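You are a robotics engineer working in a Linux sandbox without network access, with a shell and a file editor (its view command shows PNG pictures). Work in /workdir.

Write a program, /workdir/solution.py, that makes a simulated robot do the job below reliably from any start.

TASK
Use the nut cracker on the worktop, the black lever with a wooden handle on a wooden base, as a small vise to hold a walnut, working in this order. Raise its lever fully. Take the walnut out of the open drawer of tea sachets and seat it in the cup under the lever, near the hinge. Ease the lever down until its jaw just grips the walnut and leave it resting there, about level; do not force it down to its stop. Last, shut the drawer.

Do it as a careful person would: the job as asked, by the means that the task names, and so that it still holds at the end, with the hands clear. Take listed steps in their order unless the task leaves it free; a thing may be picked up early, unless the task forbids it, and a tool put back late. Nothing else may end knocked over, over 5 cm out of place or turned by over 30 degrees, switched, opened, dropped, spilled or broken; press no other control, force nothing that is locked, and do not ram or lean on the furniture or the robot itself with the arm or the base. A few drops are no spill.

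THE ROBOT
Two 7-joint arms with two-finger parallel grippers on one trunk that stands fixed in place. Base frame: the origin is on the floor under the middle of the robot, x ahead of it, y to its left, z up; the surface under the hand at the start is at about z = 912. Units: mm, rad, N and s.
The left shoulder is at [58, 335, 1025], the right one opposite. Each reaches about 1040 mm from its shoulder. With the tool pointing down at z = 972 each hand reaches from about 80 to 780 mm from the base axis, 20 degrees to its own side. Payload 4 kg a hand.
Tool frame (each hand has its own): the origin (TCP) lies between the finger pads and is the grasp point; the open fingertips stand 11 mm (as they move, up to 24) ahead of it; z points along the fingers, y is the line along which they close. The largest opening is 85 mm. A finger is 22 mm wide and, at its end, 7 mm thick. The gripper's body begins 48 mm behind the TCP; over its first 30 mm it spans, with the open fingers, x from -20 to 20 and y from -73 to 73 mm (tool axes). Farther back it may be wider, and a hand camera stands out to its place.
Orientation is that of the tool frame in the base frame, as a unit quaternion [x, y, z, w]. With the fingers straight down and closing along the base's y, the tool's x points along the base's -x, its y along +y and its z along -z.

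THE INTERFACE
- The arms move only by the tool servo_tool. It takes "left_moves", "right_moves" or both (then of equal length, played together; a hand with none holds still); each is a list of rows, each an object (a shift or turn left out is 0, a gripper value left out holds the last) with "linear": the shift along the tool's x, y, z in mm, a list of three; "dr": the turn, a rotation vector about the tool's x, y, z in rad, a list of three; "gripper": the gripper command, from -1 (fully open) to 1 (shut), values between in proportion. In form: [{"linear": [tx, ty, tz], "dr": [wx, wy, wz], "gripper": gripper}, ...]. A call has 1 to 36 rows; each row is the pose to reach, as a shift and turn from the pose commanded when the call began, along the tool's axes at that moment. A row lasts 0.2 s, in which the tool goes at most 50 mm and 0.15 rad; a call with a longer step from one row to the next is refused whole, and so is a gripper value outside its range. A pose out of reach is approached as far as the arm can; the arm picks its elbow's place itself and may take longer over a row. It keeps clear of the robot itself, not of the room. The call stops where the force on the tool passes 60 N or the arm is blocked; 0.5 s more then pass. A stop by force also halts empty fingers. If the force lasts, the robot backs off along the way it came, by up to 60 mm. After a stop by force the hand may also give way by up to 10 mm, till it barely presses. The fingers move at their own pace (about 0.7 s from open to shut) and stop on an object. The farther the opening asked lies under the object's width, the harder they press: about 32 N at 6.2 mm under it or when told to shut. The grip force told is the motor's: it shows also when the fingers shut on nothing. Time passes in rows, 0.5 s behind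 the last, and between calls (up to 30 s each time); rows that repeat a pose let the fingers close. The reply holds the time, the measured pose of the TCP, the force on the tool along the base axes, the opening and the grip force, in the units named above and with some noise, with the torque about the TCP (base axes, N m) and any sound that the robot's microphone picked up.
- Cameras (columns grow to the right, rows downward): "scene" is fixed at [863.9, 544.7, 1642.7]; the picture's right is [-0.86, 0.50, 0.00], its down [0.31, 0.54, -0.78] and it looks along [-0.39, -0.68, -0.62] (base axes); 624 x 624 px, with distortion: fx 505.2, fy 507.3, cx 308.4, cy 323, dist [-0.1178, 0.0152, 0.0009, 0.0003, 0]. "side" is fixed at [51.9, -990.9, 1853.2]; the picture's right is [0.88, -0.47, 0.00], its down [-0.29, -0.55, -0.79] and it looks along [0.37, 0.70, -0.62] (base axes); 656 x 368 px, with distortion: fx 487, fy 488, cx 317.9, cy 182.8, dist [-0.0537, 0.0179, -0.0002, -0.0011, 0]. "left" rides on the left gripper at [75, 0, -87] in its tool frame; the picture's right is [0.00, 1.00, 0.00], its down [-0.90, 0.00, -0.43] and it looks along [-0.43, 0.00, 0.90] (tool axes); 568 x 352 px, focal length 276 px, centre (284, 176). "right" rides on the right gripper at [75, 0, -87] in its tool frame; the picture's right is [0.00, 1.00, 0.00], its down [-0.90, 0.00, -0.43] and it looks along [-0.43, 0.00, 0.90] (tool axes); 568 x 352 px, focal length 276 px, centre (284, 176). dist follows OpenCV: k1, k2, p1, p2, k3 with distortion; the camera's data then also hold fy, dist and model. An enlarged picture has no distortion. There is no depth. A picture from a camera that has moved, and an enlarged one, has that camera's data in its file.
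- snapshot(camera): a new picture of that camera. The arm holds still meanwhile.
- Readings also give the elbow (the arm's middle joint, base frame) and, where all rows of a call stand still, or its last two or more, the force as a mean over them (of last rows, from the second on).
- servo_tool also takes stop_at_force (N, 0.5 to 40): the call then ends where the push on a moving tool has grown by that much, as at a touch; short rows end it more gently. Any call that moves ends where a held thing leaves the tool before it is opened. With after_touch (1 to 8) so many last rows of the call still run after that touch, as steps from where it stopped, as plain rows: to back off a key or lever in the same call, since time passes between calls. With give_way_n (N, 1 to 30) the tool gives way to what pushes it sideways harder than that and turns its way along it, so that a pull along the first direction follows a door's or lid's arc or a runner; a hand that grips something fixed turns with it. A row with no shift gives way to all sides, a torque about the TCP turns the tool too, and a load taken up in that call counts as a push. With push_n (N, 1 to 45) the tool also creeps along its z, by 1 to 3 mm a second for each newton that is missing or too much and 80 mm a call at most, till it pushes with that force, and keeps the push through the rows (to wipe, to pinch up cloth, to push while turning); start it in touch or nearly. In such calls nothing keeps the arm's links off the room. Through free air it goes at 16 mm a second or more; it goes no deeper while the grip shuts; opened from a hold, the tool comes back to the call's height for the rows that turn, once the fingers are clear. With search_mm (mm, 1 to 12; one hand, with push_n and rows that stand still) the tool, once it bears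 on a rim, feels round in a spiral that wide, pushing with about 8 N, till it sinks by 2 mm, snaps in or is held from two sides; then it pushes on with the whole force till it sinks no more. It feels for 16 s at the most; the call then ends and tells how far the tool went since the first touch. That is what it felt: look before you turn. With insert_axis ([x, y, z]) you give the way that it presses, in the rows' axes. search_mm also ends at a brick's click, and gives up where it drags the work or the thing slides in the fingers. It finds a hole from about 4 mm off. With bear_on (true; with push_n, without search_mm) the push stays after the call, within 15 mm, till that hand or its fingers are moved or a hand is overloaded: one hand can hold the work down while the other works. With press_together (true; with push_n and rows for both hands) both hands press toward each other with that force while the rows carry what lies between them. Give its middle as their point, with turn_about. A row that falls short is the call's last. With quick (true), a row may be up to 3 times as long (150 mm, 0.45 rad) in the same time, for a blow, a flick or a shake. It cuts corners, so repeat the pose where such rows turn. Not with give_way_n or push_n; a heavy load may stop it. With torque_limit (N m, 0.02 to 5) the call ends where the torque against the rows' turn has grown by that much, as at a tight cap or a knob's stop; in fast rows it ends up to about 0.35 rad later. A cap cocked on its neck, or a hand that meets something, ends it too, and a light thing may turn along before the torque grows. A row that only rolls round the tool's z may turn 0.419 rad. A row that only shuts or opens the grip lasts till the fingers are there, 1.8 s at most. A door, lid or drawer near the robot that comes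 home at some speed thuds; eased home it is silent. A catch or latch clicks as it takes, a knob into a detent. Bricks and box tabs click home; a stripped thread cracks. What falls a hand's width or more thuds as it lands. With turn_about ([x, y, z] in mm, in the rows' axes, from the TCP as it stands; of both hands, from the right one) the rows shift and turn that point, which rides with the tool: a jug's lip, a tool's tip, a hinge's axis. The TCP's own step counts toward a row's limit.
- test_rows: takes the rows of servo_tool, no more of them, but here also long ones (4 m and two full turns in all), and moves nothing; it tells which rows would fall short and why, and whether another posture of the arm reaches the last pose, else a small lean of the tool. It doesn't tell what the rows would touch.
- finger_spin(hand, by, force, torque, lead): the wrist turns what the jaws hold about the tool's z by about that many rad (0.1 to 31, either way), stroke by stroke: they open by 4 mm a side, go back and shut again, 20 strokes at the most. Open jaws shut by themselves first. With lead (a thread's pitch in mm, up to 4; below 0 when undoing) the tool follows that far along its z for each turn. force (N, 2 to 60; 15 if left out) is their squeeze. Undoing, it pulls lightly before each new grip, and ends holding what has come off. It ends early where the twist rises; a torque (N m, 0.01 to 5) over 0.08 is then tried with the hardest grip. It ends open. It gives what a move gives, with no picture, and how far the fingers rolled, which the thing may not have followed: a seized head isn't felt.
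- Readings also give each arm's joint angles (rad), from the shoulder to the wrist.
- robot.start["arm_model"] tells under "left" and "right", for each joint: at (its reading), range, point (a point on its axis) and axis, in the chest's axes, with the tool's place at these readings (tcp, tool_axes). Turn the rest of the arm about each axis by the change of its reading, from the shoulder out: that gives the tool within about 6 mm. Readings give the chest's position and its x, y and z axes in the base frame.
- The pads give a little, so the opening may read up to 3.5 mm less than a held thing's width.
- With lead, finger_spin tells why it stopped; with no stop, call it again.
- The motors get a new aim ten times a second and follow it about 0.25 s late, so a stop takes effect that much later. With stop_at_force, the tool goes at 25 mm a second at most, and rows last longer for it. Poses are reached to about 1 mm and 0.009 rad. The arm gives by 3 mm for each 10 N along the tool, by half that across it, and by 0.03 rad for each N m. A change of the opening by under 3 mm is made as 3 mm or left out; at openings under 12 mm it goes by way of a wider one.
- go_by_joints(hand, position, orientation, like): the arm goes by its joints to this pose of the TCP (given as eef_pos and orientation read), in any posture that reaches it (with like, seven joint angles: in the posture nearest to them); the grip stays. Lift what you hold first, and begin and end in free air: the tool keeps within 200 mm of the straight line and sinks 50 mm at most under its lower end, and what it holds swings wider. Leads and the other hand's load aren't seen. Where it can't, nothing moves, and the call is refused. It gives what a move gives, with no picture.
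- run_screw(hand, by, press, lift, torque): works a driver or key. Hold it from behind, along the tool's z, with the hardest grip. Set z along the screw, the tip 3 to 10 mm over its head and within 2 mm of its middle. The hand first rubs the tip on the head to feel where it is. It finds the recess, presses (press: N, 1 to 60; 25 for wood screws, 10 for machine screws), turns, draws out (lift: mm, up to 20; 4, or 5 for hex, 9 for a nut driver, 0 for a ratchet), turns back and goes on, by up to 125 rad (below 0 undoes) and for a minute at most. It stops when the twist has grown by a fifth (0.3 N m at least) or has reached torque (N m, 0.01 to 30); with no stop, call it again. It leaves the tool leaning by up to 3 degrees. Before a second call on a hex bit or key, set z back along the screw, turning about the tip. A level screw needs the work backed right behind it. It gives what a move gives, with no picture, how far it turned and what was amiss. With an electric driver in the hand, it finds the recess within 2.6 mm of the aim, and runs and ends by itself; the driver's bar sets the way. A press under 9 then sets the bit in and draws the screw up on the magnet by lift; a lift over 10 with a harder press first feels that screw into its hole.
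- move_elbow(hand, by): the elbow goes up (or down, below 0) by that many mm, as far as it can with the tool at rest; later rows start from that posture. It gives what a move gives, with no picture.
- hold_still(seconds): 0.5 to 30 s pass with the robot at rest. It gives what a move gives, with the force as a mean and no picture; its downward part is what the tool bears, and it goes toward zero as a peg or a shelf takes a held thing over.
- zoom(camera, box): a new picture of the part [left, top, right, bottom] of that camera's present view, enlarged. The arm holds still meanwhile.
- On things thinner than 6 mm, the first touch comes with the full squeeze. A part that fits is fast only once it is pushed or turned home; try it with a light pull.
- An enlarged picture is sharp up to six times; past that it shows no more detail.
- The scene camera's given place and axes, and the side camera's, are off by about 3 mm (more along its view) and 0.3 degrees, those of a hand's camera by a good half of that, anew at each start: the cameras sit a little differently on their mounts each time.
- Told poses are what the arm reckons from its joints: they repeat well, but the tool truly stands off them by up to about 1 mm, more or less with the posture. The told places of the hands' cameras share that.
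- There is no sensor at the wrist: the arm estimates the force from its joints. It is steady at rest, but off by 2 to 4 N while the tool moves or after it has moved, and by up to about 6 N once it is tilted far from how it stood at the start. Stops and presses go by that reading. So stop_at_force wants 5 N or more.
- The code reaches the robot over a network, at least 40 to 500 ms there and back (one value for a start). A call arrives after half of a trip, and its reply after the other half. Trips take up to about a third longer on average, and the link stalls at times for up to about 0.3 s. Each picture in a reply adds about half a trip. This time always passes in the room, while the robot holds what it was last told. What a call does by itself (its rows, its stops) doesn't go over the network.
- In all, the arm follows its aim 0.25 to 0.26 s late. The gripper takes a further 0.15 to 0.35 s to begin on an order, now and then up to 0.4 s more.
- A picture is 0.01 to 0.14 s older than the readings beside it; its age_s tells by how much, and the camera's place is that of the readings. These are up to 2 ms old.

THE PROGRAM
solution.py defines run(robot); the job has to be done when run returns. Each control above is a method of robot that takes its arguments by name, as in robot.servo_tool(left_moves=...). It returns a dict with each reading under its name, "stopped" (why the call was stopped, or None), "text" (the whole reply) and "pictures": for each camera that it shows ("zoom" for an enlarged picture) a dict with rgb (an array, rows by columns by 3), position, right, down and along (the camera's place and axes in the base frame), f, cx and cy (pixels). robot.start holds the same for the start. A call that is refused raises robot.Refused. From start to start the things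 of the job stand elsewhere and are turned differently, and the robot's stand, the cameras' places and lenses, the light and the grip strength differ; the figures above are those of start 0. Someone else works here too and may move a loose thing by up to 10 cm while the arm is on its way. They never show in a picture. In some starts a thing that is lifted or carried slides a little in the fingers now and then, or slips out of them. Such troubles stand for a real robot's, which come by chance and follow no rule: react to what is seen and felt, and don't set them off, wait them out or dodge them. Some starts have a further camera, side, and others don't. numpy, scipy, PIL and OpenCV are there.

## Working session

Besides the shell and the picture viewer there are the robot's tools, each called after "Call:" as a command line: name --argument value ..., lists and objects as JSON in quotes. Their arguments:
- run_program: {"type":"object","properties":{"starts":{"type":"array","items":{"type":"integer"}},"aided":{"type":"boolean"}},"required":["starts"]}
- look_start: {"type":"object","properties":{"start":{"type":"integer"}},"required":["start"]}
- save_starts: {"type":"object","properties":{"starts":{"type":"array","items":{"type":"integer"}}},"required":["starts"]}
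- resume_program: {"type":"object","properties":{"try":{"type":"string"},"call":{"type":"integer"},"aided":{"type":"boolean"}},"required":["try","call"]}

Start 0 reads:
t: 0.0
left_eef_pos: [485.4, 227.0, 1129.6]
left_orientation: [0.0, 1.0, -0.001, 0.001]
left_wrist_force: [0.0, 0.0, 0.0]
left_wrist_torque: [0.0, 0.0, 0.0]
left_width: 85.2
left_grip_force: 0.1
left_joint angles: [-0.326, 0.429, -0.939, 1.213, 0.344, 1.656, 2.606]
left_elbow: [218.8, 392.1, 1409.0]
right_eef_pos: [349.0, -299.5, 1281.3]
right_orientation: [0.0, 1.0, -0.001, 0.001]
right_wrist_force: [0.0, 0.0, 0.0]
right_wrist_torque: [0.0, 0.0, 0.0]
right_width: 85.2
right_grip_force: 0.0
right_joint angles: [0.051, 0.028, -0.054, 1.061, 0.003, 2.051, 3.039]
right_elbow: [72.0, -335.2, 1444.8]
chest position: [-0.1, 0.1, 1024.7]
chest axes: [[1.0, 0.0, 0.0], [0.0, 1.0, 0.0], [0.0, 0.0, 1.0]]
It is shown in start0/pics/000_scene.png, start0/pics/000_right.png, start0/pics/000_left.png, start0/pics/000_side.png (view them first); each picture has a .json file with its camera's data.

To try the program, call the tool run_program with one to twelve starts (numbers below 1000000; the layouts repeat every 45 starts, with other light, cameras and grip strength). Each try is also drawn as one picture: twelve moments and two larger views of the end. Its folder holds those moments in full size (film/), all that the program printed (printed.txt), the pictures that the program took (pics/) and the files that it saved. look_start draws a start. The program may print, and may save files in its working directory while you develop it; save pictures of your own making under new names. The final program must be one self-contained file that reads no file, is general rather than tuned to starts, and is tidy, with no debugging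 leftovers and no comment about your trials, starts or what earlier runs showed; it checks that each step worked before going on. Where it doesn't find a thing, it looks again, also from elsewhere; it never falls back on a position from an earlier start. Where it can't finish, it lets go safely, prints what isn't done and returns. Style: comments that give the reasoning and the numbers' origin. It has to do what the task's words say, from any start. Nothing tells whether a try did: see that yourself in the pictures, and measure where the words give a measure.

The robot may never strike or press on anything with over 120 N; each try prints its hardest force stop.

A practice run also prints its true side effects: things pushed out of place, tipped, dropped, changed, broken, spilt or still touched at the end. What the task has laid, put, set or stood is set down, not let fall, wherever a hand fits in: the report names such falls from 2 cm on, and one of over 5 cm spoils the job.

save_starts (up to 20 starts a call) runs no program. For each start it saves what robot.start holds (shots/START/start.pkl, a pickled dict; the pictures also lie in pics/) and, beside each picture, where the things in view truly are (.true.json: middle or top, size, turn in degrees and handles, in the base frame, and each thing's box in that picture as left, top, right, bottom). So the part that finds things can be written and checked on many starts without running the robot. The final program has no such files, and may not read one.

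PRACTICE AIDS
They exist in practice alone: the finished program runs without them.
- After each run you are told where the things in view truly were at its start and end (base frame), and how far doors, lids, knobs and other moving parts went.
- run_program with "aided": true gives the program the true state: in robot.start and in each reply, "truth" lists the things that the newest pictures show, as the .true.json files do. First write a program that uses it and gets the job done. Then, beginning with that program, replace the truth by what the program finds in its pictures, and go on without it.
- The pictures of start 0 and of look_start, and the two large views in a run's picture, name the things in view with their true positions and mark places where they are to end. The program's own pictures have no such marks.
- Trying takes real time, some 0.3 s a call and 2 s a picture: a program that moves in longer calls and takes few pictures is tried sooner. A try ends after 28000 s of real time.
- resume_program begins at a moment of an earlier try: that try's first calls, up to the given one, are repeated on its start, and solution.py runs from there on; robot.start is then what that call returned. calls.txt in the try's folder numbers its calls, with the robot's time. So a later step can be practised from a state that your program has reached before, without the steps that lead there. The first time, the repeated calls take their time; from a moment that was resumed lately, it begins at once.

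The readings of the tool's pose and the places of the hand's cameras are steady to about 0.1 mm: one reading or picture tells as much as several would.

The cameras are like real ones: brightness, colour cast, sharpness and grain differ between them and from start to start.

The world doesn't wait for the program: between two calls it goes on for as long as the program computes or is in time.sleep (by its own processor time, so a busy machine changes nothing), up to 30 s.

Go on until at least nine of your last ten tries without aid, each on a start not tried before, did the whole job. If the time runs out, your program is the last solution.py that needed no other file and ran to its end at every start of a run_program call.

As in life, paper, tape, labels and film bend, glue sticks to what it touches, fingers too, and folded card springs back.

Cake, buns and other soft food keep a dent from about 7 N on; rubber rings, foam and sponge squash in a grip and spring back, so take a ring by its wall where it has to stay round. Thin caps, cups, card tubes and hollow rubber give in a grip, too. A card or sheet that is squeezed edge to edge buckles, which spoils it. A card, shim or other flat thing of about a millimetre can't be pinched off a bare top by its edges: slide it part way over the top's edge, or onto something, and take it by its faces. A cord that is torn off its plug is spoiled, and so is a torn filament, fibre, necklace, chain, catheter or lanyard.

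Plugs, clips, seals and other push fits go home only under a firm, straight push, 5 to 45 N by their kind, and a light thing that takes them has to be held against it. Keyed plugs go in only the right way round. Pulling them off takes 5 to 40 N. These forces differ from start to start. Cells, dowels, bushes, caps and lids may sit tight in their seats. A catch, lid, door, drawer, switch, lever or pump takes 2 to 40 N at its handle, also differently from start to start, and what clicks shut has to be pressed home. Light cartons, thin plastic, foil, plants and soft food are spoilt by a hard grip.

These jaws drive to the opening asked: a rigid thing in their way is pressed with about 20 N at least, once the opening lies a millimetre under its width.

```bash
cd /workdir; ls -laR . | head -60; for f in start0/pics/*.json; do echo $f; cat $f; echo; done; python3 -c "import numpy, scipy, cv2, PIL; print(numpy.__version__, scipy.__version__, cv2.__version__, PIL.__version__)"; nproc; free -g; pip list 2>/dev/null
```

```text
.:
total 16
drwxr-xr-x  4 agent agent 4096 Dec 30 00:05 .
drwxr-xr-x 22 root  root  4096 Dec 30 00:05 ..
drwxr-xr-x  2 agent agent 4096 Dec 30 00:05 pics
drwxr-xr-x  3 agent agent 4096 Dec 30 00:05 start0

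./pics:
total 8
drwxr-xr-x 2 agent agent 4096 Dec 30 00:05 .
drwxr-xr-x 4 agent agent 4096 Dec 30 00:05 ..

./start0:
total 12
drwxr-xr-x 3 agent agent 4096 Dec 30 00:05 .
drwxr-xr-x 4 agent agent 4096 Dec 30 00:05 ..
drwxr-xr-x 2 agent agent 4096 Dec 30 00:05 pics

./start0/pics:
total 1496
drwxr-xr-x 2 agent agent   4096 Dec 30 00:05 .
drwxr-xr-x 3 agent agent   4096 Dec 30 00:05 ..
-rw-r--r-- 1 agent agent    192 Jan  1  1970 000_left.json
-rw-r--r-- 1 agent agent 266828 Jan  1  1970 000_left.png
-rw-r--r-- 1 agent agent    193 Jan  1  1970 000_right.json
-rw-r--r-- 1 agent agent 294531 Jan  1  1970 000_right.png
-rw-r--r-- 1 agent agent    273 Jan  1  1970 000_scene.json
-rw-r--r-- 1 agent agent 564006 Jan  1  1970 000_scene.png
-rw-r--r-- 1 agent agent    275 Jan  1  1970 000_side.json
-rw-r--r-- 1 agent agent 375374 Jan  1  1970 000_side.png
start0/pics/000_left.json
{"position": [409.7, 227.8, 1216.4], "right": [-0.0013, 1.0, -0.0019], "down": [0.9019, 0.002, 0.432], "along": [0.432, -0.0012, -0.9019], "f": 276.0, "cx": 284.0, "cy": 176.0, "age_s": 0.027}
start0/pics/000_right.json
{"position": [274.1, -299.6, 1368.6], "right": [-0.0002, 1.0, -0.0023], "down": [0.902, 0.0011, 0.4318], "along": [0.4318, -0.002, -0.902], "f": 276.0, "cx": 284.0, "cy": 176.0, "age_s": 0.032}
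start0/pics/000_scene.json
{"position": [863.9, 544.7, 1642.7], "right": [-0.8647, 0.5022, 0.0], "down": [0.3134, 0.5396, -0.7814], "along": [-0.3925, -0.6757, -0.624], "f": 505.2, "cx": 308.4, "cy": 323.0, "fy": 507.3, "dist": [-0.1178, 0.0152, 0.0009, 0.0003, 0], "model": "radial", "age_s": 0.038}
start0/pics/000_side.json
{"position": [51.9, -990.9, 1853.2], "right": [0.8848, -0.4659, 0.0], "down": [-0.288, -0.5469, -0.7861], "along": [0.3662, 0.6956, -0.6181], "f": 487.0, "cx": 317.9, "cy": 182.8, "fy": 488.0, "dist": [-0.0537, 0.0179, -0.0002, -0.0011, 0], "model": "radial", "age_s": 0.039}
2.3.5 1.16.1 4.12.0 12.3.0
2
               total        used        free      shared  buff/cache   available
Mem:               3           0           3           0           0           3
Swap:              0           0           0
```

View /workdir/start0/pics/000_scene.png

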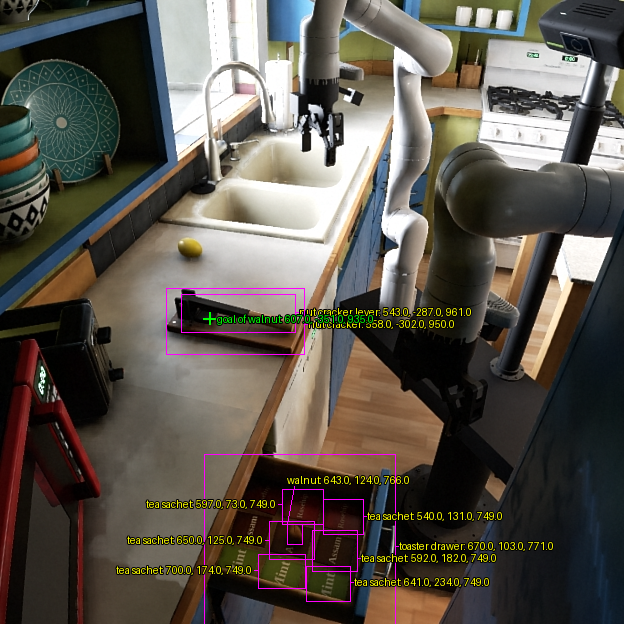

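View /workdir/start0/pics/000_right.png

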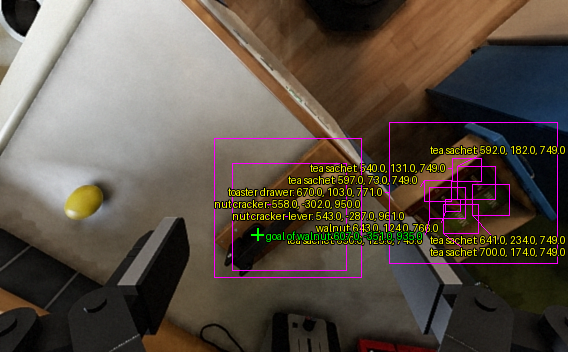

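View /workdir/start0/pics/000_left.png

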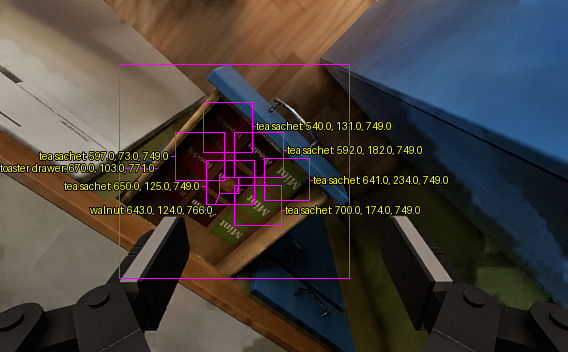

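View /workdir/start0/pics/000_side.png

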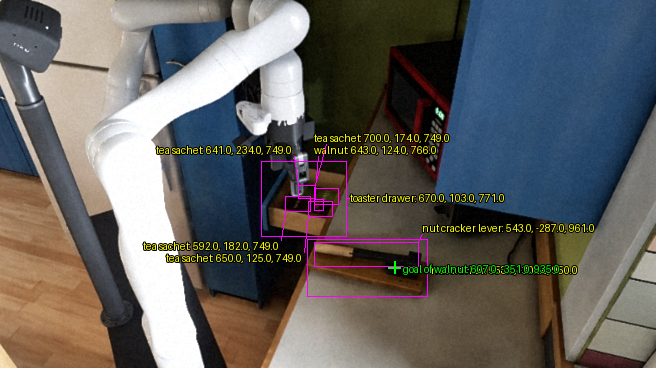

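Call:
save_starts --starts '[0,1,2,3,4,5,6,7,8,9,10,11,12,13,14,15,16,17,18,19]'

```text
shots/0: start.pkl, pics/000_scene.true.json, pics/000_right.true.json, pics/000_left.true.json, pics/000_side.true.json
shots/1: start.pkl, pics/000_scene.true.json, pics/000_right.true.json, pics/000_left.true.json, pics/000_side.true.json
shots/2: start.pkl, pics/000_scene.true.json, pics/000_right.true.json, pics/000_left.true.json, pics/000_side.true.json
shots/3: start.pkl, pics/000_scene.true.json, pics/000_right.true.json, pics/000_left.true.json, pics/000_side.true.json
shots/4: start.pkl, pics/000_scene.true.json, pics/000_right.true.json, pics/000_left.true.json, pics/000_side.true.json
shots/5: start.pkl, pics/000_scene.true.json, pics/000_right.true.json, pics/000_left.true.json, pics/000_side.true.json
shots/6: start.pkl, pics/000_scene.true.json, pics/000_right.true.json, pics/000_left.true.json, pics/000_side.true.json
shots/7: start.pkl, pics/000_scene.true.json, pics/000_right.true.json, pics/000_left.true.json, pics/000_side.true.json
shots/8: start.pkl, pics/000_scene.true.json, pics/000_right.true.json, pics/000_left.true.json, pics/000_side.true.json
shots/9: start.pkl, pics/000_scene.true.json, pics/000_right.true.json, pics/000_left.true.json, pics/000_side.true.json
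shots/10: start.pkl, pics/000_scene.true.json, pics/000_right.true.json, pics/000_left.true.json, pics/000_side.true.json
shots/11: start.pkl, pics/000_scene.true.json, pics/000_right.true.json, pics/000_left.true.json, pics/000_side.true.json
shots/12: start.pkl, pics/000_scene.true.json, pics/000_right.true.json, pics/000_left.true.json, pics/000_side.true.json
shots/13: start.pkl, pics/000_scene.true.json, pics/000_right.true.json, pics/000_left.true.json, pics/000_side.true.json
shots/14: start.pkl, pics/000_scene.true.json, pics/000_right.true.json, pics/000_left.true.json, pics/000_side.true.json
shots/15: start.pkl, pics/000_scene.true.json, pics/000_right.true.json, pics/000_left.true.json, pics/000_side.true.json
shots/16: start.pkl, pics/000_scene.true.json, pics/000_right.true.json, pics/000_left.true.json, pics/000_side.true.json
shots/17: start.pkl, pics/000_scene.true.json, pics/000_right.true.json, pics/000_left.true.json, pics/000_side.true.json
shots/18: start.pkl, pics/000_scene.true.json, pics/000_right.true.json, pics/000_left.true.json, pics/000_side.true.json
shots/19: start.pkl, pics/000_scene.true.json, pics/000_right.true.json, pics/000_left.true.json, pics/000_side.true.json
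```

```bash
cd /workdir; ls -R shots/0; cat shots/0/pics/000_scene.true.json; echo; python3 -c "
import pickle
s=pickle.load(open('shots/0/start.pkl','rb'))
for k,v in s.items():
    if k=='pictures':
        for c,p in v.items(): print(c,{a:(b.shape if a=='rgb' else b) for a,b in p.items()})
    else: print(k,repr(v))
"
```

```text
shots/0:
pics
start.pkl

shots/0/pics:
000_left.json
000_left.png
000_left.true.json
000_right.json
000_right.png
000_right.true.json
000_scene.json
000_scene.png
000_scene.true.json
000_side.json
000_side.png
000_side.true.json
{"time_s": 0.0, "things": [{"name": "nut cracker lever", "centre": [543.0, -287.0, 961.0], "handles": [[493.0, -237.0, 953.0]], "moves": "turns", "axis": [0.71, 0.71, 0.0], "pivot": [639.0, -383.0, 975.0], "now": -6.0, "shut_open": [-6.0, 80.0], "box": [181, 294, 295, 332]}, {"name": "walnut", "centre": [643.0, 124.0, 766.0], "size": [36.0, 31.0, 31.0], "yaw": -122.0, "tilt": 0, "foot_top_z": [751.0, 782.0], "box": [287, 524, 302, 544]}, {"name": "nut cracker cup", "top": [607.0, -351.0, 935.0], "size": [40.0, 40.0], "yaw": -135.0}, {"name": "toaster drawer", "centre": [670.0, 103.0, 771.0], "handles": [[520.0, 253.0, 786.0]], "moves": "slides", "axis": [-0.71, 0.71, 0.0], "now": 250.0, "shut_open": [0.0, 340.0], "box": [204, 454, 395, 640]}, {"name": "tea sachet", "centre": [540.0, 131.0, 749.0], "size": [62.0, 70.0, 3.0], "yaw": -132.0, "tilt": 0, "foot_top_z": [748.0, 751.0], "box": [323, 499, 363, 534]}, {"name": "tea sachet", "centre": [592.0, 182.0, 749.0], "size": [62.0, 70.0, 3.0], "yaw": -135.0, "tilt": 0, "foot_top_z": [748.0, 751.0], "box": [312, 530, 357, 571]}, {"name": "tea sachet", "centre": [641.0, 234.0, 749.0], "size": [62.0, 70.0, 3.0], "yaw": -134.0, "tilt": 0, "foot_top_z": [748.0, 751.0], "box":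 [306, 566, 350, 601]}, {"name": "nut cracker", "centre": [558.0, -302.0, 950.0], "size": [100.0, 295.0, 76.0], "yaw": -135.0, "tilt": 0, "foot_top_z": [912.0, 988.0], "box": [166, 288, 304, 354]}, {"name": "tea sachet", "centre": [597.0, 73.0, 749.0], "size": [62.0, 70.0, 3.0], "yaw": -131.0, "tilt": 0, "foot_top_z": [748.0, 751.0], "box": [282, 489, 323, 524]}, {"name": "tea sachet", "centre": [650.0, 125.0, 749.0], "size": [62.0, 70.0, 3.0], "yaw": -132.0, "tilt": 0, "foot_top_z": [748.0, 751.0], "box": [269, 521, 314, 559]}, {"name": "tea sachet", "centre": [700.0, 174.0, 749.0], "size": [62.0, 70.0, 3.0], "yaw": -137.0, "tilt": 0, "foot_top_z": [748.0, 751.0], "box": [258, 554, 305, 588]}]}
stopped None
text 't: 0.0\nleft_eef_pos: [485.4, 227.0, 1129.6]\nleft_orientation: [0.0, 1.0, -0.001, 0.001]\nleft_wrist_force: [0.0, 0.0, 0.0]\nleft_wrist_torque: [0.0, 0.0, 0.0]\nleft_width: 85.2\nleft_grip_force: 0.1\nleft_joint angles: [-0.326, 0.429, -0.939, 1.213, 0.344, 1.656, 2.606]\nleft_elbow: [218.8, 392.1, 1409.0]\nright_eef_pos: [349.0, -299.5, 1281.3]\nright_orientation: [0.0, 1.0, -0.001, 0.001]\nright_wrist_force: [0.0, 0.0, 0.0]\nright_wrist_torque: [0.0, 0.0, 0.0]\nright_width: 85.2\nright_grip_force: 0.0\nright_joint angles: [0.051, 0.028, -0.054, 1.061, 0.003, 2.051, 3.039]\nright_elbow: [72.0, -335.2, 1444.8]\nchest position: [-0.1, 0.1, 1024.7]\nchest axes: [[1.0, 0.0, 0.0], [0.0, 1.0, 0.0], [0.0, 0.0, 1.0]]'
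t 0.0
left_eef_pos [485.4, 227.0, 1129.6]
left_orientation [0.0, 1.0, -0.001, 0.001]
left_wrist_force [0.0, 0.0, 0.0]
left_wrist_torque [0.0, 0.0, 0.0]
left_width 85.2
left_grip_force 0.1
left_joint angles [-0.326, 0.429, -0.939, 1.213, 0.344, 1.656, 2.606]
left_elbow [218.8, 392.1, 1409.0]
right_eef_pos [349.0, -299.5, 1281.3]
right_orientation [0.0, 1.0, -0.001, 0.001]
right_wrist_force [0.0, 0.0, 0.0]
right_wrist_torque [0.0, 0.0, 0.0]
right_width 85.2
right_grip_force 0.0
right_joint angles [0.051, 0.028, -0.054, 1.061, 0.003, 2.051, 3.039]
right_elbow [72.0, -335.2, 1444.8]
chest position [-0.1, 0.1, 1024.7]
chest axes [[1.0, 0.0, 0.0], [0.0, 1.0, 0.0], [0.0, 0.0, 1.0]]
scene {'position': array([ 863.9,  544.7, 1642.7]), 'right': array([-0.8647,  0.5022,  0.    ]), 'down': array([ 0.3134,  0.5396, -0.7814]), 'along': array([-0.3925, -0.6757, -0.624 ]), 'f': 505.2, 'cx': 308.4, 'cy': 323.0, 'fy': 507.3, 'dist': array([-0.1178,  0.0152,  0.0009,  0.0003,  0.    ]), 'model': 'radial', 'age_s': 0.038, 'rgb': (624, 624, 3)}
right {'position': array([ 274.1, -299.6, 1368.6]), 'right': array([-2.0e-04,  1.0e+00, -2.3e-03]), 'down': array([0.902 , 0.0011, 0.4318]), 'along': array([ 0.4318, -0.002 , -0.902 ]), 'f': 276.0, 'cx': 284.0, 'cy': 176.0, 'age_s': 0.032, 'rgb': (352, 568, 3)}
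left {'position': array([ 409.7,  227.8, 1216.4]), 'right': array([-0.0013,  1.    , -0.0019]), 'down': array([0.9019, 0.002 , 0.432 ]), 'along': array([ 0.432 , -0.0012, -0.9019]), 'f': 276.0, 'cx': 284.0, 'cy': 176.0, 'age_s': 0.027, 'rgb': (352, 568, 3)}
side {'position': array([  51.9, -990.9, 1853.2]), 'right': array([ 0.8848, -0.4659,  0.    ]), 'down': array([-0.288 , -0.5469, -0.7861]), 'along': array([ 0.3662,  0.6956, -0.6181]), 'f': 487.0, 'cx': 317.9, 'cy': 182.8, 'fy': 488.0, 'dist': array([-0.0537,  0.0179, -0.0002, -0.0011,  0.    ]), 'model': 'radial', 'age_s': 0.039, 'rgb': (368, 656, 3)}
arm_model {'left': {'at': [-0.32655, 0.43005, -0.93916, 1.213, 0.34435, 1.65684, 2.60613], 'range': [[-3.05433, 3.05433], [-2.19911, 2.19911], [-3.05433, 3.05433], [0.03491, 2.53073], [-3.05433, 3.05433], [-2.04204, 2.04204], [-3.05433, 3.05433]], 'point': [[60.0, 330.0, -128.4], [58.3, 335.1, 0.0], [139.3, 369.3, 191.2], [219.2, 392.3, 384.6], [394.6, 281.4, 405.0], [485.3, 227.5, 414.3], [485.4, 227.1, 246.8]], 'axis': [[0.0, 0.0, -1.0], [-0.3208, 0.9472, 0.0], [0.3949, 0.1338, 0.9089], [0.5054, 0.7946, -0.3365], [0.8569, -0.5079, 0.0877], [0.5099, 0.8602, -0.0002], [0.0013, -0.001, -1.0]], 'slides': [False, False, False, False, False, False, False], 'tcp': [485.6, 227.0, 104.8], 'tool_axes': [[-1.0, -0.0005, -0.0013], [-0.0005, 1.0, -0.001], [0.0013, -0.001, -1.0]]}, 'right': {'at': [0.04992, 0.02862, -0.0548, 1.06168, 0.00314, 2.05024, 3.03775], 'range': [[-3.05433, 3.05433], [-2.19911, 2.19911], [-3.05433, 3.05433], [0.03491, 2.53073], [-3.05433, 3.05433], [-2.04204, 2.04204], [-3.05433, 3.05433]], 'point': [[60.0, -330.0, -128.4], [60.3, -335.4, 0.0], [66.6, -341.4, 210.3], [71.9, -334.8, 420.6], [255.1, -309.3, 517.0], [348.5, -299.3, 565.9], [348.7, -299.4, 398.5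]], 'axis': [[0.0, 0.0, 1.0], [-0.05, 0.9988, 0.0], [-0.0286, -0.0014, -0.9996], [-0.1046, 0.9945, 0.0016], [-0.882, -0.092, -0.4622], [-0.1031, 0.9947, -0.0013], [-0.0012, 0.0012, 1.0]], 'slides': [False, False, False, False, False, False, False], 'tcp': [348.9, -299.5, 256.4], 'tool_axes': [[-1.0, 0.0005, -0.0012], [0.0005, 1.0, -0.0012], [0.0012, -0.0012, -1.0]]}}
```

Call:
save_starts --starts '[20,21,22,23,24,25,26,27,28,29,30,31,32,33,34,35,36,37,38,39]'

```text
shots/20: start.pkl, pics/000_scene.true.json, pics/000_right.true.json, pics/000_left.true.json, pics/000_side.true.json
shots/21: start.pkl, pics/000_scene.true.json, pics/000_right.true.json, pics/000_left.true.json, pics/000_side.true.json
shots/22: start.pkl, pics/000_scene.true.json, pics/000_right.true.json, pics/000_left.true.json, pics/000_side.true.json
shots/23: start.pkl, pics/000_scene.true.json, pics/000_right.true.json, pics/000_left.true.json, pics/000_side.true.json
shots/24: start.pkl, pics/000_scene.true.json, pics/000_right.true.json, pics/000_left.true.json, pics/000_side.true.json
shots/25: start.pkl, pics/000_scene.true.json, pics/000_right.true.json, pics/000_left.true.json, pics/000_side.true.json
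shots/26: start.pkl, pics/000_scene.true.json, pics/000_right.true.json, pics/000_left.true.json, pics/000_side.true.json
shots/27: start.pkl, pics/000_scene.true.json, pics/000_right.true.json, pics/000_left.true.json, pics/000_side.true.json
shots/28: start.pkl, pics/000_scene.true.json, pics/000_right.true.json, pics/000_left.true.json, pics/000_side.true.json
shots/29: start.pkl, pics/000_scene.true.json, pics/000_right.true.json, pics/000_left.true.json, pics/000_side.true.json
shots/30: start.pkl, pics/000_scene.true.json, pics/000_right.true.json, pics/000_left.true.json, pics/000_side.true.json
shots/31: start.pkl, pics/000_scene.true.json, pics/000_right.true.json, pics/000_left.true.json, pics/000_side.true.json
shots/32: start.pkl, pics/000_scene.true.json, pics/000_right.true.json, pics/000_left.true.json, pics/000_side.true.json
shots/33: start.pkl, pics/000_scene.true.json, pics/000_right.true.json, pics/000_left.true.json, pics/000_side.true.json
shots/34: start.pkl, pics/000_scene.true.json, pics/000_right.true.json, pics/000_left.true.json, pics/000_side.true.json
shots/35: start.pkl, pics/000_scene.true.json, pics/000_right.true.json, pics/000_left.true.json, pics/000_side.true.json
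shots/36: start.pkl, pics/000_scene.true.json, pics/000_right.true.json, pics/000_left.true.json, pics/000_side.true.json
shots/37: start.pkl, pics/000_scene.true.json, pics/000_right.true.json, pics/000_left.true.json, pics/000_side.true.json
shots/38: start.pkl, pics/000_scene.true.json, pics/000_right.true.json, pics/000_left.true.json, pics/000_side.true.json
shots/39: start.pkl, pics/000_scene.true.json, pics/000_right.true.json, pics/000_left.true.json, pics/000_side.true.json
```

Call:
save_starts --starts '[40,41,42,43,44]'

```text
shots/40: start.pkl, pics/000_scene.true.json, pics/000_right.true.json, pics/000_left.true.json, pics/000_side.true.json
shots/41: start.pkl, pics/000_scene.true.json, pics/000_right.true.json, pics/000_left.true.json, pics/000_side.true.json
shots/42: start.pkl, pics/000_scene.true.json, pics/000_right.true.json, pics/000_left.true.json, pics/000_side.true.json
shots/43: start.pkl, pics/000_scene.true.json, pics/000_right.true.json, pics/000_left.true.json, pics/000_side.true.json
shots/44: start.pkl, pics/000_scene.true.json, pics/000_right.true.json, pics/000_left.true.json, pics/000_side.true.json
```

```bash
cd /workdir; mkdir -p dev; cat > dev/tab.py <<'E'
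import pickle,json,glob,numpy as np
for i in range(45):
    s=pickle.load(open(f'shots/{i}/start.pkl','rb'))
    T={}
    for f in glob.glob(f'shots/{i}/pics/*.true.json'):
        for t in json.load(open(f))['things']:
            T.setdefault(t['name'],t)
    l=T.get('nut cracker lever',{});w=T.get('walnut',{});d=[T[k] for k in T if 'drawer' in k];c=T.get('nut cracker',{})
    d=d[0] if d else {}
    print(i,'side' in s['pictures'],'NC',c.get('centre'),c.get('yaw'),c.get('size'),'piv',l.get('pivot'),l.get('now'),'W',w.get('centre'),w.get('size'),w.get('yaw'),'D',d.get('name'),d.get('centre'),d.get('handles'),d.get('axis'),d.get('now'),'L',s['left_eef_pos'],'R',s['right_eef_pos'],[k for k in T if k not in('nut cracker lever','walnut','nut cracker','tea sachet','nut cracker cup') and 'drawer' not in k])
E
python3 dev/tab.py | sed 's/\.0//g'
```

```text
0 True NC [558, -302, 950] -135 [100, 295, 76] piv [639, -383, 975] -6 W [643, 124, 766] [36, 31, 31] -122 D toaster drawer [670, 103, 771] [[520, 253, 786]] [-0.71, 0.71, 0] 250 L [485.4, 227, 1129.6] R [349, -299.5, 1281.3] []
1 True NC [669, -191, 950] -135 [100, 295, 76] piv [750, -272, 975] -6 W [741, 218, 766] [36, 31, 31] 113 D toaster drawer [705, 138, 771] [[555, 288, 786]] [-0.71, 0.71, 0] 250 L [373.4, 335.5, 1129.3] R [374, -335.7, 1129] ['dishwasher cancel button', 'dishwasher start button', 'dishwasher quick button', 'dishwasher normal button', 'dishwasher heavy button', 'lemon']
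2 True NC [647, -212, 950] -135 [100, 295, 76] piv [728, -293, 975] -6 W [689, 178, 766] [36, 31, 31] 133 D toaster drawer [705, 138, 771] [[555, 288, 786]] [-0.71, 0.71, 0] 250 L [373.5, 335.2, 1129.4] R [374, -335, 1129.9] ['dishwasher cancel button', 'dishwasher start button', 'dishwasher quick button', 'dishwasher normal button', 'dishwasher heavy button', 'lemon']
3 True NC None None None piv [702, -418, 975] -6 W [739, 156, 765] [36, 31, 31] 174 D toaster drawer [705, 138, 771] [[555, 288, 786]] [-0.71, 0.71, 0] 250 L [372.7, 335.3, 1129.2] R [301.9, -224.6, 1281] []
4 True NC [548, -336, 950] -135 [100, 295, 76] piv [629, -417, 975] -6 W [752, 124, 766] [36, 31, 31] -133 D toaster drawer [705, 68, 771] [[555, 218, 786]] [-0.71, 0.71, 0] 250 L [485.1, 226.7, 1129.1] R [344.6, -304.6, 1281.4] []
5 True NC None None None piv [704, -421, 975] -6 W [761, 206, 766] [36, 31, 31] -111 D toaster drawer [705, 138, 771] [[555, 288, 786]] [-0.71, 0.71, 0] 250 L [373.6, 335.1, 1129.4] R [291.6, -237.2, 1281.1] []
6 True NC None None None piv [742, -279, 975] -6 W [735, 126, 766] [36, 31, 31] -97 D toaster drawer [705, 138, 771] [[555, 288, 786]] [-0.71, 0.71, 0] 250 L [373.8, 336.4, 1129.8] R [320.1, -196, 1281.5] []
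7 True NC None None None piv [737, -355, 975] -6 W [674, 79, 766] [36, 31, 31] -167 D toaster drawer [705, 68, 771] [[555, 218, 786]] [-0.71, 0.71, 0] 250 L [485.1, 226.7, 1129.6] R [304.7, -221.1, 1281.1] []
8 True NC [512, -348, 950] -135 [100, 295, 76] piv [593, -429, 975] -6 W [701, 156, 766] [36, 31, 31] -111 D toaster drawer [705, 138, 771] [[555, 288, 786]] [-0.71, 0.71, 0] 250 L [373.2, 335.2, 1129.3] R [338.5, -311, 1281.3] []
9 True NC None None None piv [744, -461, 975] -6 W [707, 153, 766] [36, 31, 31] 81 D toaster drawer [705, 138, 771] [[555, 288, 786]] [-0.71, 0.71, 0] 250 L [373.3, 335.6, 1129] R [339, -310.9, 1281.8] []
10 True NC [543, -260, 950] -135 [100, 295, 76] piv [624, -341, 975] -6 W [721, 218, 766] [36, 31, 31] 142 D toaster drawer [705, 138, 771] [[555, 288, 786]] [-0.71, 0.71, 0] 250 L [373.9, 335.3, 1129.4] R [333.4, -174.2, 1280.7] []
11 True NC None None None piv [689, -332, 975] -6 W [724, 113, 766] [36, 31, 31] 109 D toaster drawer [705, 138, 771] [[555, 288, 786]] [-0.71, 0.71, 0] 250 L [374, 335.4, 1129.4] R [323.1, -192.5, 1281.3] []
12 True NC None None None piv [692, -329, 975] -6 W [735, 229, 766] [36, 31, 31] -66 D toaster drawer [705, 138, 771] [[555, 288, 786]] [-0.71, 0.71, 0] 250 L [373.9, 335.2, 1129.3] R [329.1, -182.8, 1281.1] []
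13 True NC None None None piv [714, -430, 975] -6 W [704, 161, 766] [36, 31, 31] 60 D toaster drawer [705, 138, 771] [[555, 288, 786]] [-0.71, 0.71, 0] 250 L [373.2, 335.9, 1129.8] R [344, -305, 1281.8] []
14 True NC None None None piv [688, -405, 975] -6 W [739, 156, 765] [36, 31, 31] -141 D toaster drawer [705, 138, 771] [[555, 288, 786]] [-0.71, 0.71, 0] 250 L [373.3, 335.6, 1129.4] R [318.3, -200.3, 1281.7] []
15 True NC [514, -345, 950] -135 [100, 295, 76] piv [595, -426, 975] -6 W [687, 163, 766] [36, 31, 31] 25 D toaster drawer [705, 138, 771] [[555, 288, 786]] [-0.71, 0.71, 0] 250 L [374, 335.2, 1129.5] R [334.3, -315, 1281.9] []
16 True NC None None None piv [727, -444, 975] -6 W [678, 162, 766] [36, 31, 31] 86 D toaster drawer [705, 138, 771] [[555, 288, 786]] [-0.71, 0.71, 0] 250 L [373.4, 335.6, 1129.2] R [294.8, -233.8, 1280.9] []
17 True NC None None None piv [761, -478, 975] -6 W [687, 170, 766] [36, 31, 31] -79 D toaster drawer [705, 138, 771] [[555, 288, 786]] [-0.71, 0.71, 0] 250 L [373.6, 336.1, 1129.9] R [333.6, -316.4, 1281.6] []
18 True NC None None None piv [708, -425, 975] -6 W [737, 200, 766] [36, 31, 31] -101 D toaster drawer [705, 138, 771] [[555, 288, 786]] [-0.71, 0.71, 0] 250 L [373.7, 335.4, 1129.1] R [294.1, -234.5, 1281.9] []
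19 True NC [637, -222, 950] -135 [100, 295, 76] piv [718, -303, 975] -6 W [694, 136, 766] [36, 31, 31] 50 D toaster drawer [705, 138, 771] [[555, 288, 786]] [-0.71, 0.71, 0] 250 L [373.5, 335.6, 1129.8] R [373.7, -335.8, 1129.6] ['dishwasher cancel button', 'dishwasher start button', 'dishwasher quick button', 'dishwasher normal button', 'dishwasher heavy button', 'lemon']
20 True NC [550, -267, 950] -135 [100, 295, 76] piv [631, -348, 975] -6 W [785, 170, 766] [36, 31, 31] 178 D toaster drawer [705, 138, 771] [[555, 288, 786]] [-0.71, 0.71, 0] 250 L [373.5, 335.8, 1129.4] R [297.6, -229.1, 1281.1] []
21 True NC None None None piv [699, -392, 975] -6 W [673, 81, 766] [36, 31, 31] -116 D toaster drawer [705, 68, 771] [[555, 217, 786]] [-0.71, 0.71, 0] 250 L [485.2, 227.6, 1129.5] R [287.6, -242.9, 1280.7] []
22 True NC None None None piv [732, -449, 975] -6 W [705, 152, 766] [36, 31, 31] 140 D toaster drawer [705, 138, 771] [[555, 288, 786]] [-0.71, 0.71, 0] 250 L [373.7, 335.5, 1129.3] R [350.7, -296.8, 1281.1] []
23 True NC [634, -225, 950] -135 [100, 295, 76] piv [715, -306, 975] -6 W [743, 228, 766] [36, 31, 31] -137 D toaster drawer [705, 138, 771] [[555, 288, 786]] [-0.71, 0.71, 0] 250 L [373.7, 335.7, 1129.2] R [373.5, -335.4, 1129.2] ['dishwasher cancel button', 'dishwasher start button', 'dishwasher quick button', 'dishwasher normal button', 'dishwasher heavy button', 'lemon']
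24 True NC None None None piv [718, -506, 975] -6 W [665, 97, 766] [36, 31, 31] 116 D toaster drawer [705, 68, 771] [[555, 217, 786]] [-0.71, 0.71, 0] 250 L [485.2, 227.2, 1129.4] R [309.8, -339.4, 1280.8] []
25 True NC None None None piv [674, -391, 975] -6 W [732, 116, 766] [36, 31, 31] 63 D toaster drawer [705, 138, 771] [[555, 288, 786]] [-0.71, 0.71, 0] 250 L [373.8, 335.3, 1129.6] R [305.7, -219.5, 1282] []
26 True NC None None None piv [694, -412, 975] -6 W [721, 223, 766] [36, 31, 31] 29 D toaster drawer [705, 138, 771] [[555, 288, 786]] [-0.71, 0.71, 0] 250 L [373.5, 335.4, 1129.1] R [292.7, -236.7, 1281.1] []
27 True NC None None None piv [719, -302, 975] -6 W [694, 140, 766] [36, 31, 31] 129 D toaster drawer [705, 138, 771] [[555, 288, 786]] [-0.71, 0.71, 0] 250 L [373.7, 334.9, 1129.5] R [313, -209.2, 1281.2] []
28 True NC None None None piv [752, -269, 975] -6 W [705, 158, 766] [36, 31, 31] 148 D toaster drawer [705, 138, 771] [[555, 288, 786]] [-0.71, 0.71, 0] 250 L [374.2, 335.5, 1129.9] R [320.1, -197.6, 1281.6] []
29 True NC None None None piv [704, -387, 975] -6 W [719, 144, 766] [36, 31, 31] -107 D toaster drawer [705, 68, 771] [[555, 218, 786]] [-0.71, 0.71, 0] 250 L [485.4, 227, 1129.7] R [299.2, -228.5, 1281.5] []
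30 True NC [534, -325, 950] -135 [100, 295, 76] piv [615, -406, 975] -6 W [682, 180, 766] [36, 31, 31] 155 D toaster drawer [705, 138, 771] [[555, 288, 786]] [-0.71, 0.71, 0] 250 L [373.7, 335.4, 1129.7] R [342.4, -306.3, 1281.1] []
31 True NC None None None piv [690, -331, 975] -6 W [767, 185, 765] [36, 31, 31] 65 D toaster drawer [705, 138, 771] [[555, 288, 786]] [-0.71, 0.71, 0] 250 L [373.9, 335.4, 1129.3] R [304.8, -221, 1280.9] []
32 True NC None None None piv [719, -302, 975] -6 W [680, 185, 766] [36, 31, 31] 166 D toaster drawer [705, 138, 771] [[555, 288, 786]] [-0.71, 0.71, 0] 250 L [372.8, 336.1, 1128.8] R [332.6, -176.1, 1281.1] []
33 True NC None None None piv [721, -438, 975] -6 W [740, 218, 766] [36, 31, 31] -106 D toaster drawer [705, 138, 771] [[555, 288, 786]] [-0.71, 0.71, 0] 250 L [373.9, 335, 1129.7] R [316.1, -204, 1281.5] []
34 True NC [538, -321, 950] -135 [100, 295, 76] piv [619, -402, 975] -6 W [767, 154, 766] [36, 31, 31] 71 D toaster drawer [705, 138, 771] [[555, 288, 786]] [-0.71, 0.71, 0] 250 L [373.4, 335.8, 1129.3] R [295.9, -232.2, 1280.9] []
35 True NC None None None piv [730, -362, 975] -6 W [715, 138, 766] [36, 31, 31] -152 D toaster drawer [705, 68, 771] [[555, 217, 786]] [-0.71, 0.71, 0] 250 L [485.2, 226.9, 1129.2] R [326.6, -186.5, 1280.6] []
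36 True NC [535, -324, 950] -135 [100, 295, 76] piv [616, -405, 975] -6 W [739, 156, 765] [36, 31, 31] 64 D toaster drawer [705, 138, 771] [[555, 288, 786]] [-0.71, 0.71, 0] 250 L [373.8, 335.3, 1129.5] R [343.6, -305.5, 1281.6] []
37 True NC None None None piv [691, -479, 975] -6 W [763, 134, 766] [36, 31, 31] -38 D toaster drawer [705, 68, 771] [[555, 217, 786]] [-0.71, 0.71, 0] 250 L [485.1, 227, 1129.3] R [327.9, -322.3, 1281.3] []
38 True NC [530, -329, 950] -135 [100, 295, 76] piv [611, -410, 975] -6 W [738, 188, 766] [36, 31, 31] 76 D toaster drawer [705, 138, 771] [[555, 288, 786]] [-0.71, 0.71, 0] 250 L [373.7, 335.7, 1129.4] R [311.1, -211.2, 1281.6] []
39 True NC [514, -345, 950] -135 [100, 295, 76] piv [595, -426, 975] -6 W [646, 149, 766] [36, 31, 31] 56 D toaster drawer [670, 103, 771] [[520, 253, 786]] [-0.71, 0.71, 0] 250 L [485.3, 226.8, 1129.2] R [293.5, -236.4, 1280.3] []
40 True NC None None None piv [658, -363, 975] -6 W [703, 122, 765] [36, 31, 31] 40 D toaster drawer [670, 103, 771] [[520, 253, 786]] [-0.71, 0.71, 0] 250 L [485.6, 227, 1129.7] R [290.4, -239.4, 1281.1] []
41 True NC [510, -349, 950] -135 [100, 295, 76] piv [591, -430, 975] -6 W [784, 171, 766] [36, 31, 31] -22 D toaster drawer [705, 138, 771] [[555, 288, 786]] [-0.71, 0.71, 0] 250 L [373.7, 336, 1130.1] R [301.8, -225.1, 1281.3] []
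42 True NC None None None piv [736, -356, 975] -6 W [739, 86, 765] [36, 31, 31] -67 D toaster drawer [705, 68, 771] [[555, 217, 786]] [-0.71, 0.71, 0] 250 L [485.1, 227.3, 1129.8] R [308.8, -214.8, 1281.6] []
43 True NC [628, -231, 950] -135 [100, 295, 76] piv [709, -312, 975] -6 W [719, 218, 766] [36, 31, 31] -59 D toaster drawer [705, 138, 771] [[555, 288, 786]] [-0.71, 0.71, 0] 250 L [373.6, 335, 1129.2] R [373.3, -334.7, 1129.4] ['dishwasher cancel button', 'dishwasher start button', 'dishwasher quick button', 'dishwasher normal button', 'dishwasher heavy button', 'lemon']
44 True NC None None None piv [706, -423, 975] -6 W [735, 222, 766] [36, 31, 31] -165 D toaster drawer [705, 138, 771] [[555, 288, 786]] [-0.71, 0.71, 0] 250 L [373.4, 335.3, 1129.4] R [309.1, -214.4, 1281.8] []
```

```bash
cd /workdir; cat > dev/mont.py <<'E'
import pickle,json,glob,numpy as np,cv2,sys
def mont(cam,ids,cols,scale,out):
    ims=[]
    for i in ids:
        s=pickle.load(open(f'shots/{i}/start.pkl','rb'))
        im=s['pictures'][cam]['rgb'][:,:,::-1].copy()
        im=cv2.resize(im,None,fx=scale,fy=scale,interpolation=cv2.INTER_AREA)
        cv2.putText(im,str(i),(5,20),0,0.7,(0,255,255),2)
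        ims.append(im)
    H=max(i.shape[0] for i in ims);W=max(i.shape[1] for i in ims)
    rows=(len(ims)+cols-1)//cols
    M=np.zeros((rows*H,cols*W,3),np.uint8)
    for k,im in enumerate(ims):
        M[k//cols*H:k//cols*H+im.shape[0],k%cols*W:k%cols*W+im.shape[1]]=im
    cv2.imwrite(out,M)
mont('scene',range(12),4,0.75,'dev/m_scene.png')
mont('right',range(12),3,1,'dev/m_right.png')
mont('left',range(12),3,1,'dev/m_left.png')
mont('side',range(12),3,0.9,'dev/m_side.png')
for i in range(45):
    s=pickle.load(open(f'shots/{i}/start.pkl','rb'))
    print(i,[ (c,p['rgb'].shape,p['position'].round().tolist(),p['f']) for c,p in s['pictures'].items() if c in('scene','side')], s['pictures']['left']['rgb'].shape, s['pictures']['left']['f'], s['chest position'])
E
python3 dev/mont.py
```

```text
0 [('scene', (624, 624, 3), [864.0, 545.0, 1643.0], 505.2), ('side', (368, 656, 3), [52.0, -991.0, 1853.0], 487.0)] (352, 568, 3) 276.0 [-0.1, 0.1, 1024.7]
1 [('scene', (624, 624, 3), [791.0, 582.0, 1736.0], 505.6), ('side', (368, 656, 3), [-84.0, 664.0, 1982.0], 463.3)] (352, 568, 3) 276.0 [-0.1, -0.1, 1024.7]
2 [('scene', (624, 624, 3), [1066.0, 467.0, 1561.0], 513.7), ('side', (368, 656, 3), [525.0, 72.0, 1979.0], 378.7)] (352, 568, 3) 276.0 [-0.1, 0.0, 1024.8]
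3 [('scene', (624, 624, 3), [-708.0, -827.0, 1918.0], 755.8), ('side', (368, 656, 3), [65.0, -703.0, 1552.0], 464.0)] (352, 568, 3) 276.0 [0.0, 0.1, 1024.8]
4 [('scene', (624, 624, 3), [-54.0, -903.0, 1799.0], 755.8), ('side', (368, 656, 3), [986.0, 503.0, 1600.0], 294.1)] (352, 568, 3) 276.0 [0.1, -0.0, 1024.7]
5 [('scene', (624, 624, 3), [747.0, 497.0, 1862.0], 517.4), ('side', (368, 656, 3), [345.0, -535.0, 1862.0], 487.0)] (352, 568, 3) 276.0 [0.0, -0.1, 1024.8]
6 [('scene', (624, 624, 3), [776.0, 625.0, 1670.0], 501.4), ('side', (368, 656, 3), [2.0, -503.0, 1627.0], 487.0)] (352, 568, 3) 276.0 [-0.1, -0.1, 1024.8]
7 [('scene', (624, 624, 3), [995.0, 325.0, 1734.0], 566.7), ('side', (368, 656, 3), [-147.0, -785.0, 1879.0], 487.0)] (352, 568, 3) 276.0 [-0.0, 0.1, 1024.8]
8 [('scene', (624, 624, 3), [850.0, 562.0, 1697.0], 488.4), ('side', (368, 656, 3), [77.0, -672.0, 1647.0], 487.0)] (352, 568, 3) 276.0 [-0.1, 0.1, 1024.8]
9 [('scene', (624, 624, 3), [1060.0, 482.0, 1662.0], 501.5), ('side', (368, 656, 3), [248.0, 569.0, 1738.0], 296.8)] (352, 568, 3) 276.0 [-0.1, -0.1, 1024.8]
10 [('scene', (624, 624, 3), [1013.0, 525.0, 1642.0], 498.6), ('side', (368, 656, 3), [249.0, -584.0, 1728.0], 487.0)] (352, 568, 3) 276.0 [0.1, 0.1, 1024.7]
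11 [('scene', (624, 624, 3), [908.0, 385.0, 1800.0], 544.2), ('side', (368, 656, 3), [285.0, -522.0, 1800.0], 487.0)] (352, 568, 3) 276.0 [-0.2, -0.0, 1024.8]
12 [('scene', (624, 624, 3), [789.0, 551.0, 1799.0], 522.1), ('side', (368, 656, 3), [291.0, -497.0, 1799.0], 487.0)] (352, 568, 3) 276.0 [-0.0, -0.1, 1024.8]
13 [('scene', (624, 624, 3), [940.0, 531.0, 1697.0], 517.2), ('side', (368, 656, 3), [-17.0, -388.0, 1786.0], 487.0)] (352, 568, 3) 276.0 [-0.1, 0.0, 1024.8]
14 [('scene', (624, 624, 3), [999.0, 565.0, 1646.0], 518.0), ('side', (368, 656, 3), [55.0, -609.0, 1646.0], 487.0)] (352, 568, 3) 276.0 [-0.1, -0.1, 1024.9]
15 [('scene', (624, 624, 3), [832.0, 446.0, 1799.0], 504.8), ('side', (368, 656, 3), [301.0, -734.0, 1686.0], 487.0)] (352, 568, 3) 276.0 [-0.2, 0.1, 1024.7]
16 [('scene', (624, 624, 3), [1039.0, 382.0, 1754.0], 496.6), ('side', (368, 656, 3), [-84.0, -588.0, 1584.0], 487.0)] (352, 568, 3) 276.0 [0.0, 0.0, 1024.8]
17 [('scene', (624, 624, 3), [247.0, 568.0, 1734.0], 485.3), ('side', (368, 656, 3), [1029.0, 434.0, 1734.0], 334.4)] (352, 568, 3) 276.0 [0.1, -0.2, 1024.9]
18 [('scene', (624, 624, 3), [809.0, 486.0, 1842.0], 507.1), ('side', (368, 656, 3), [275.0, -539.0, 1842.0], 487.0)] (352, 568, 3) 276.0 [0.0, 0.1, 1024.7]
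19 [('scene', (624, 624, 3), [1007.0, 224.0, 1771.0], 505.2), ('side', (368, 656, 3), [200.0, 543.0, 1719.0], 314.4)] (352, 568, 3) 276.0 [-0.0, 0.0, 1024.8]
20 [('scene', (624, 624, 3), [1057.0, 407.0, 1715.0], 506.8), ('side', (368, 656, 3), [-22.0, -830.0, 1865.0], 487.0)] (352, 568, 3) 276.0 [-0.1, -0.0, 1024.7]
21 [('scene', (624, 624, 3), [916.0, 558.0, 1550.0], 504.8), ('side', (368, 656, 3), [253.0, -631.0, 1783.0], 487.0)] (352, 568, 3) 276.0 [0.1, -0.0, 1024.8]
22 [('scene', (624, 624, 3), [925.0, 553.0, 1696.0], 524.3), ('side', (368, 656, 3), [78.0, -376.0, 1865.0], 487.0)] (352, 568, 3) 276.0 [-0.0, 0.1, 1024.8]
23 [('scene', (624, 624, 3), [1082.0, 518.0, 1588.0], 498.5), ('side', (368, 656, 3), [490.0, -545.0, 1822.0], 487.0)] (352, 568, 3) 276.0 [0.1, -0.0, 1024.9]
24 [('scene', (624, 624, 3), [1011.0, 514.0, 1547.0], 516.1), ('side', (368, 656, 3), [-389.0, -800.0, 1715.0], 487.0)] (352, 568, 3) 276.0 [0.1, -0.1, 1024.8]
25 [('scene', (624, 624, 3), [761.0, 582.0, 1740.0], 494.9), ('side', (368, 656, 3), [248.0, 66.0, 1974.0], 407.5)] (352, 568, 3) 276.0 [0.1, -0.1, 1024.7]
26 [('scene', (624, 624, 3), [982.0, 634.0, 1598.0], 495.4), ('side', (368, 656, 3), [87.0, -674.0, 1598.0], 487.0)] (352, 568, 3) 276.0 [-0.1, -0.1, 1024.8]
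27 [('scene', (624, 624, 3), [1112.0, 438.0, 1555.0], 525.3), ('side', (368, 656, 3), [411.0, -587.0, 1775.0], 487.0)] (352, 568, 3) 276.0 [0.0, 0.2, 1024.9]
28 [('scene', (624, 624, 3), [1078.0, 386.0, 1658.0], 522.6), ('side', (368, 656, 3), [-15.0, -808.0, 1879.0], 487.0)] (352, 568, 3) 276.0 [0.1, 0.0, 1024.7]
29 [('scene', (624, 624, 3), [993.0, 543.0, 1549.0], 492.0), ('side', (368, 656, 3), [259.0, -552.0, 1780.0], 487.0)] (352, 568, 3) 276.0 [-0.0, 0.1, 1024.7]
30 [('scene', (624, 624, 3), [853.0, 604.0, 1655.0], 493.9), ('side', (368, 656, 3), [103.0, -681.0, 1625.0], 476.4)] (352, 568, 3) 276.0 [-0.1, 0.1, 1024.8]
31 [('scene', (624, 624, 3), [926.0, 391.0, 1812.0], 511.2), ('side', (368, 656, 3), [296.0, -495.0, 1812.0], 487.0)] (352, 568, 3) 276.0 [0.0, 0.0, 1024.8]
32 [('scene', (624, 624, 3), [923.0, 371.0, 1808.0], 535.2), ('side', (368, 656, 3), [294.0, -467.0, 1821.0], 487.0)] (352, 568, 3) 276.0 [0.1, 0.1, 1024.8]
33 [('scene', (624, 624, 3), [1107.0, 453.0, 1723.0], 527.8), ('side', (368, 656, 3), [120.0, -904.0, 1952.0], 487.0)] (352, 568, 3) 276.0 [-0.1, 0.3, 1024.9]
34 [('scene', (624, 624, 3), [826.0, 512.0, 1790.0], 502.8), ('side', (368, 656, 3), [92.0, -672.0, 1607.0], 471.4)] (352, 568, 3) 276.0 [-0.0, -0.0, 1024.8]
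35 [('scene', (624, 624, 3), [1118.0, 433.0, 1558.0], 511.5), ('side', (368, 656, 3), [-162.0, -783.0, 1745.0], 487.0)] (352, 568, 3) 276.0 [0.0, 0.1, 1024.7]
36 [('scene', (624, 624, 3), [310.0, 521.0, 1826.0], 500.6), ('side', (368, 656, 3), [922.0, 357.0, 1826.0], 322.8)] (352, 568, 3) 276.0 [-0.0, 0.1, 1024.7]
37 [('scene', (624, 624, 3), [76.0, -738.0, 1526.0], 650.4), ('side', (368, 656, 3), [929.0, 313.0, 1816.0], 313.1)] (352, 568, 3) 276.0 [0.1, 0.1, 1024.8]
38 [('scene', (624, 624, 3), [852.0, 519.0, 1773.0], 492.7), ('side', (368, 656, 3), [375.0, -644.0, 1773.0], 487.0)] (352, 568, 3) 276.0 [0.0, -0.1, 1024.9]
39 [('scene', (624, 624, 3), [1046.0, 486.0, 1553.0], 508.5), ('side', (368, 656, 3), [-15.0, -700.0, 1553.0], 465.7)] (352, 568, 3) 276.0 [0.1, -0.0, 1024.8]
40 [('scene', (624, 624, 3), [794.0, 547.0, 1682.0], 504.7), ('side', (368, 656, 3), [-163.0, -797.0, 1848.0], 487.0)] (352, 568, 3) 276.0 [0.1, -0.0, 1024.8]
41 [('scene', (624, 624, 3), [888.0, 363.0, 1866.0], 489.3), ('side', (368, 656, 3), [280.0, -516.0, 1866.0], 487.0)] (352, 568, 3) 276.0 [-0.1, -0.1, 1024.6]
42 [('scene', (624, 624, 3), [731.0, 454.0, 1764.0], 509.7), ('side', (368, 656, 3), [116.0, -642.0, 1610.0], 487.0)] (352, 568, 3) 276.0 [-0.0, 0.1, 1024.9]
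43 [('scene', (624, 624, 3), [1041.0, 434.0, 1677.0], 509.9), ('side', (368, 656, 3), [518.0, 89.0, 1993.0], 379.8)] (352, 568, 3) 276.0 [-0.2, -0.2, 1024.8]
44 [('scene', (624, 624, 3), [1074.0, 504.0, 1695.0], 527.5), ('side', (368, 656, 3), [296.0, -626.0, 1775.0], 487.0)] (352, 568, 3) 276.0 [-0.1, -0.1, 1024.7]
```

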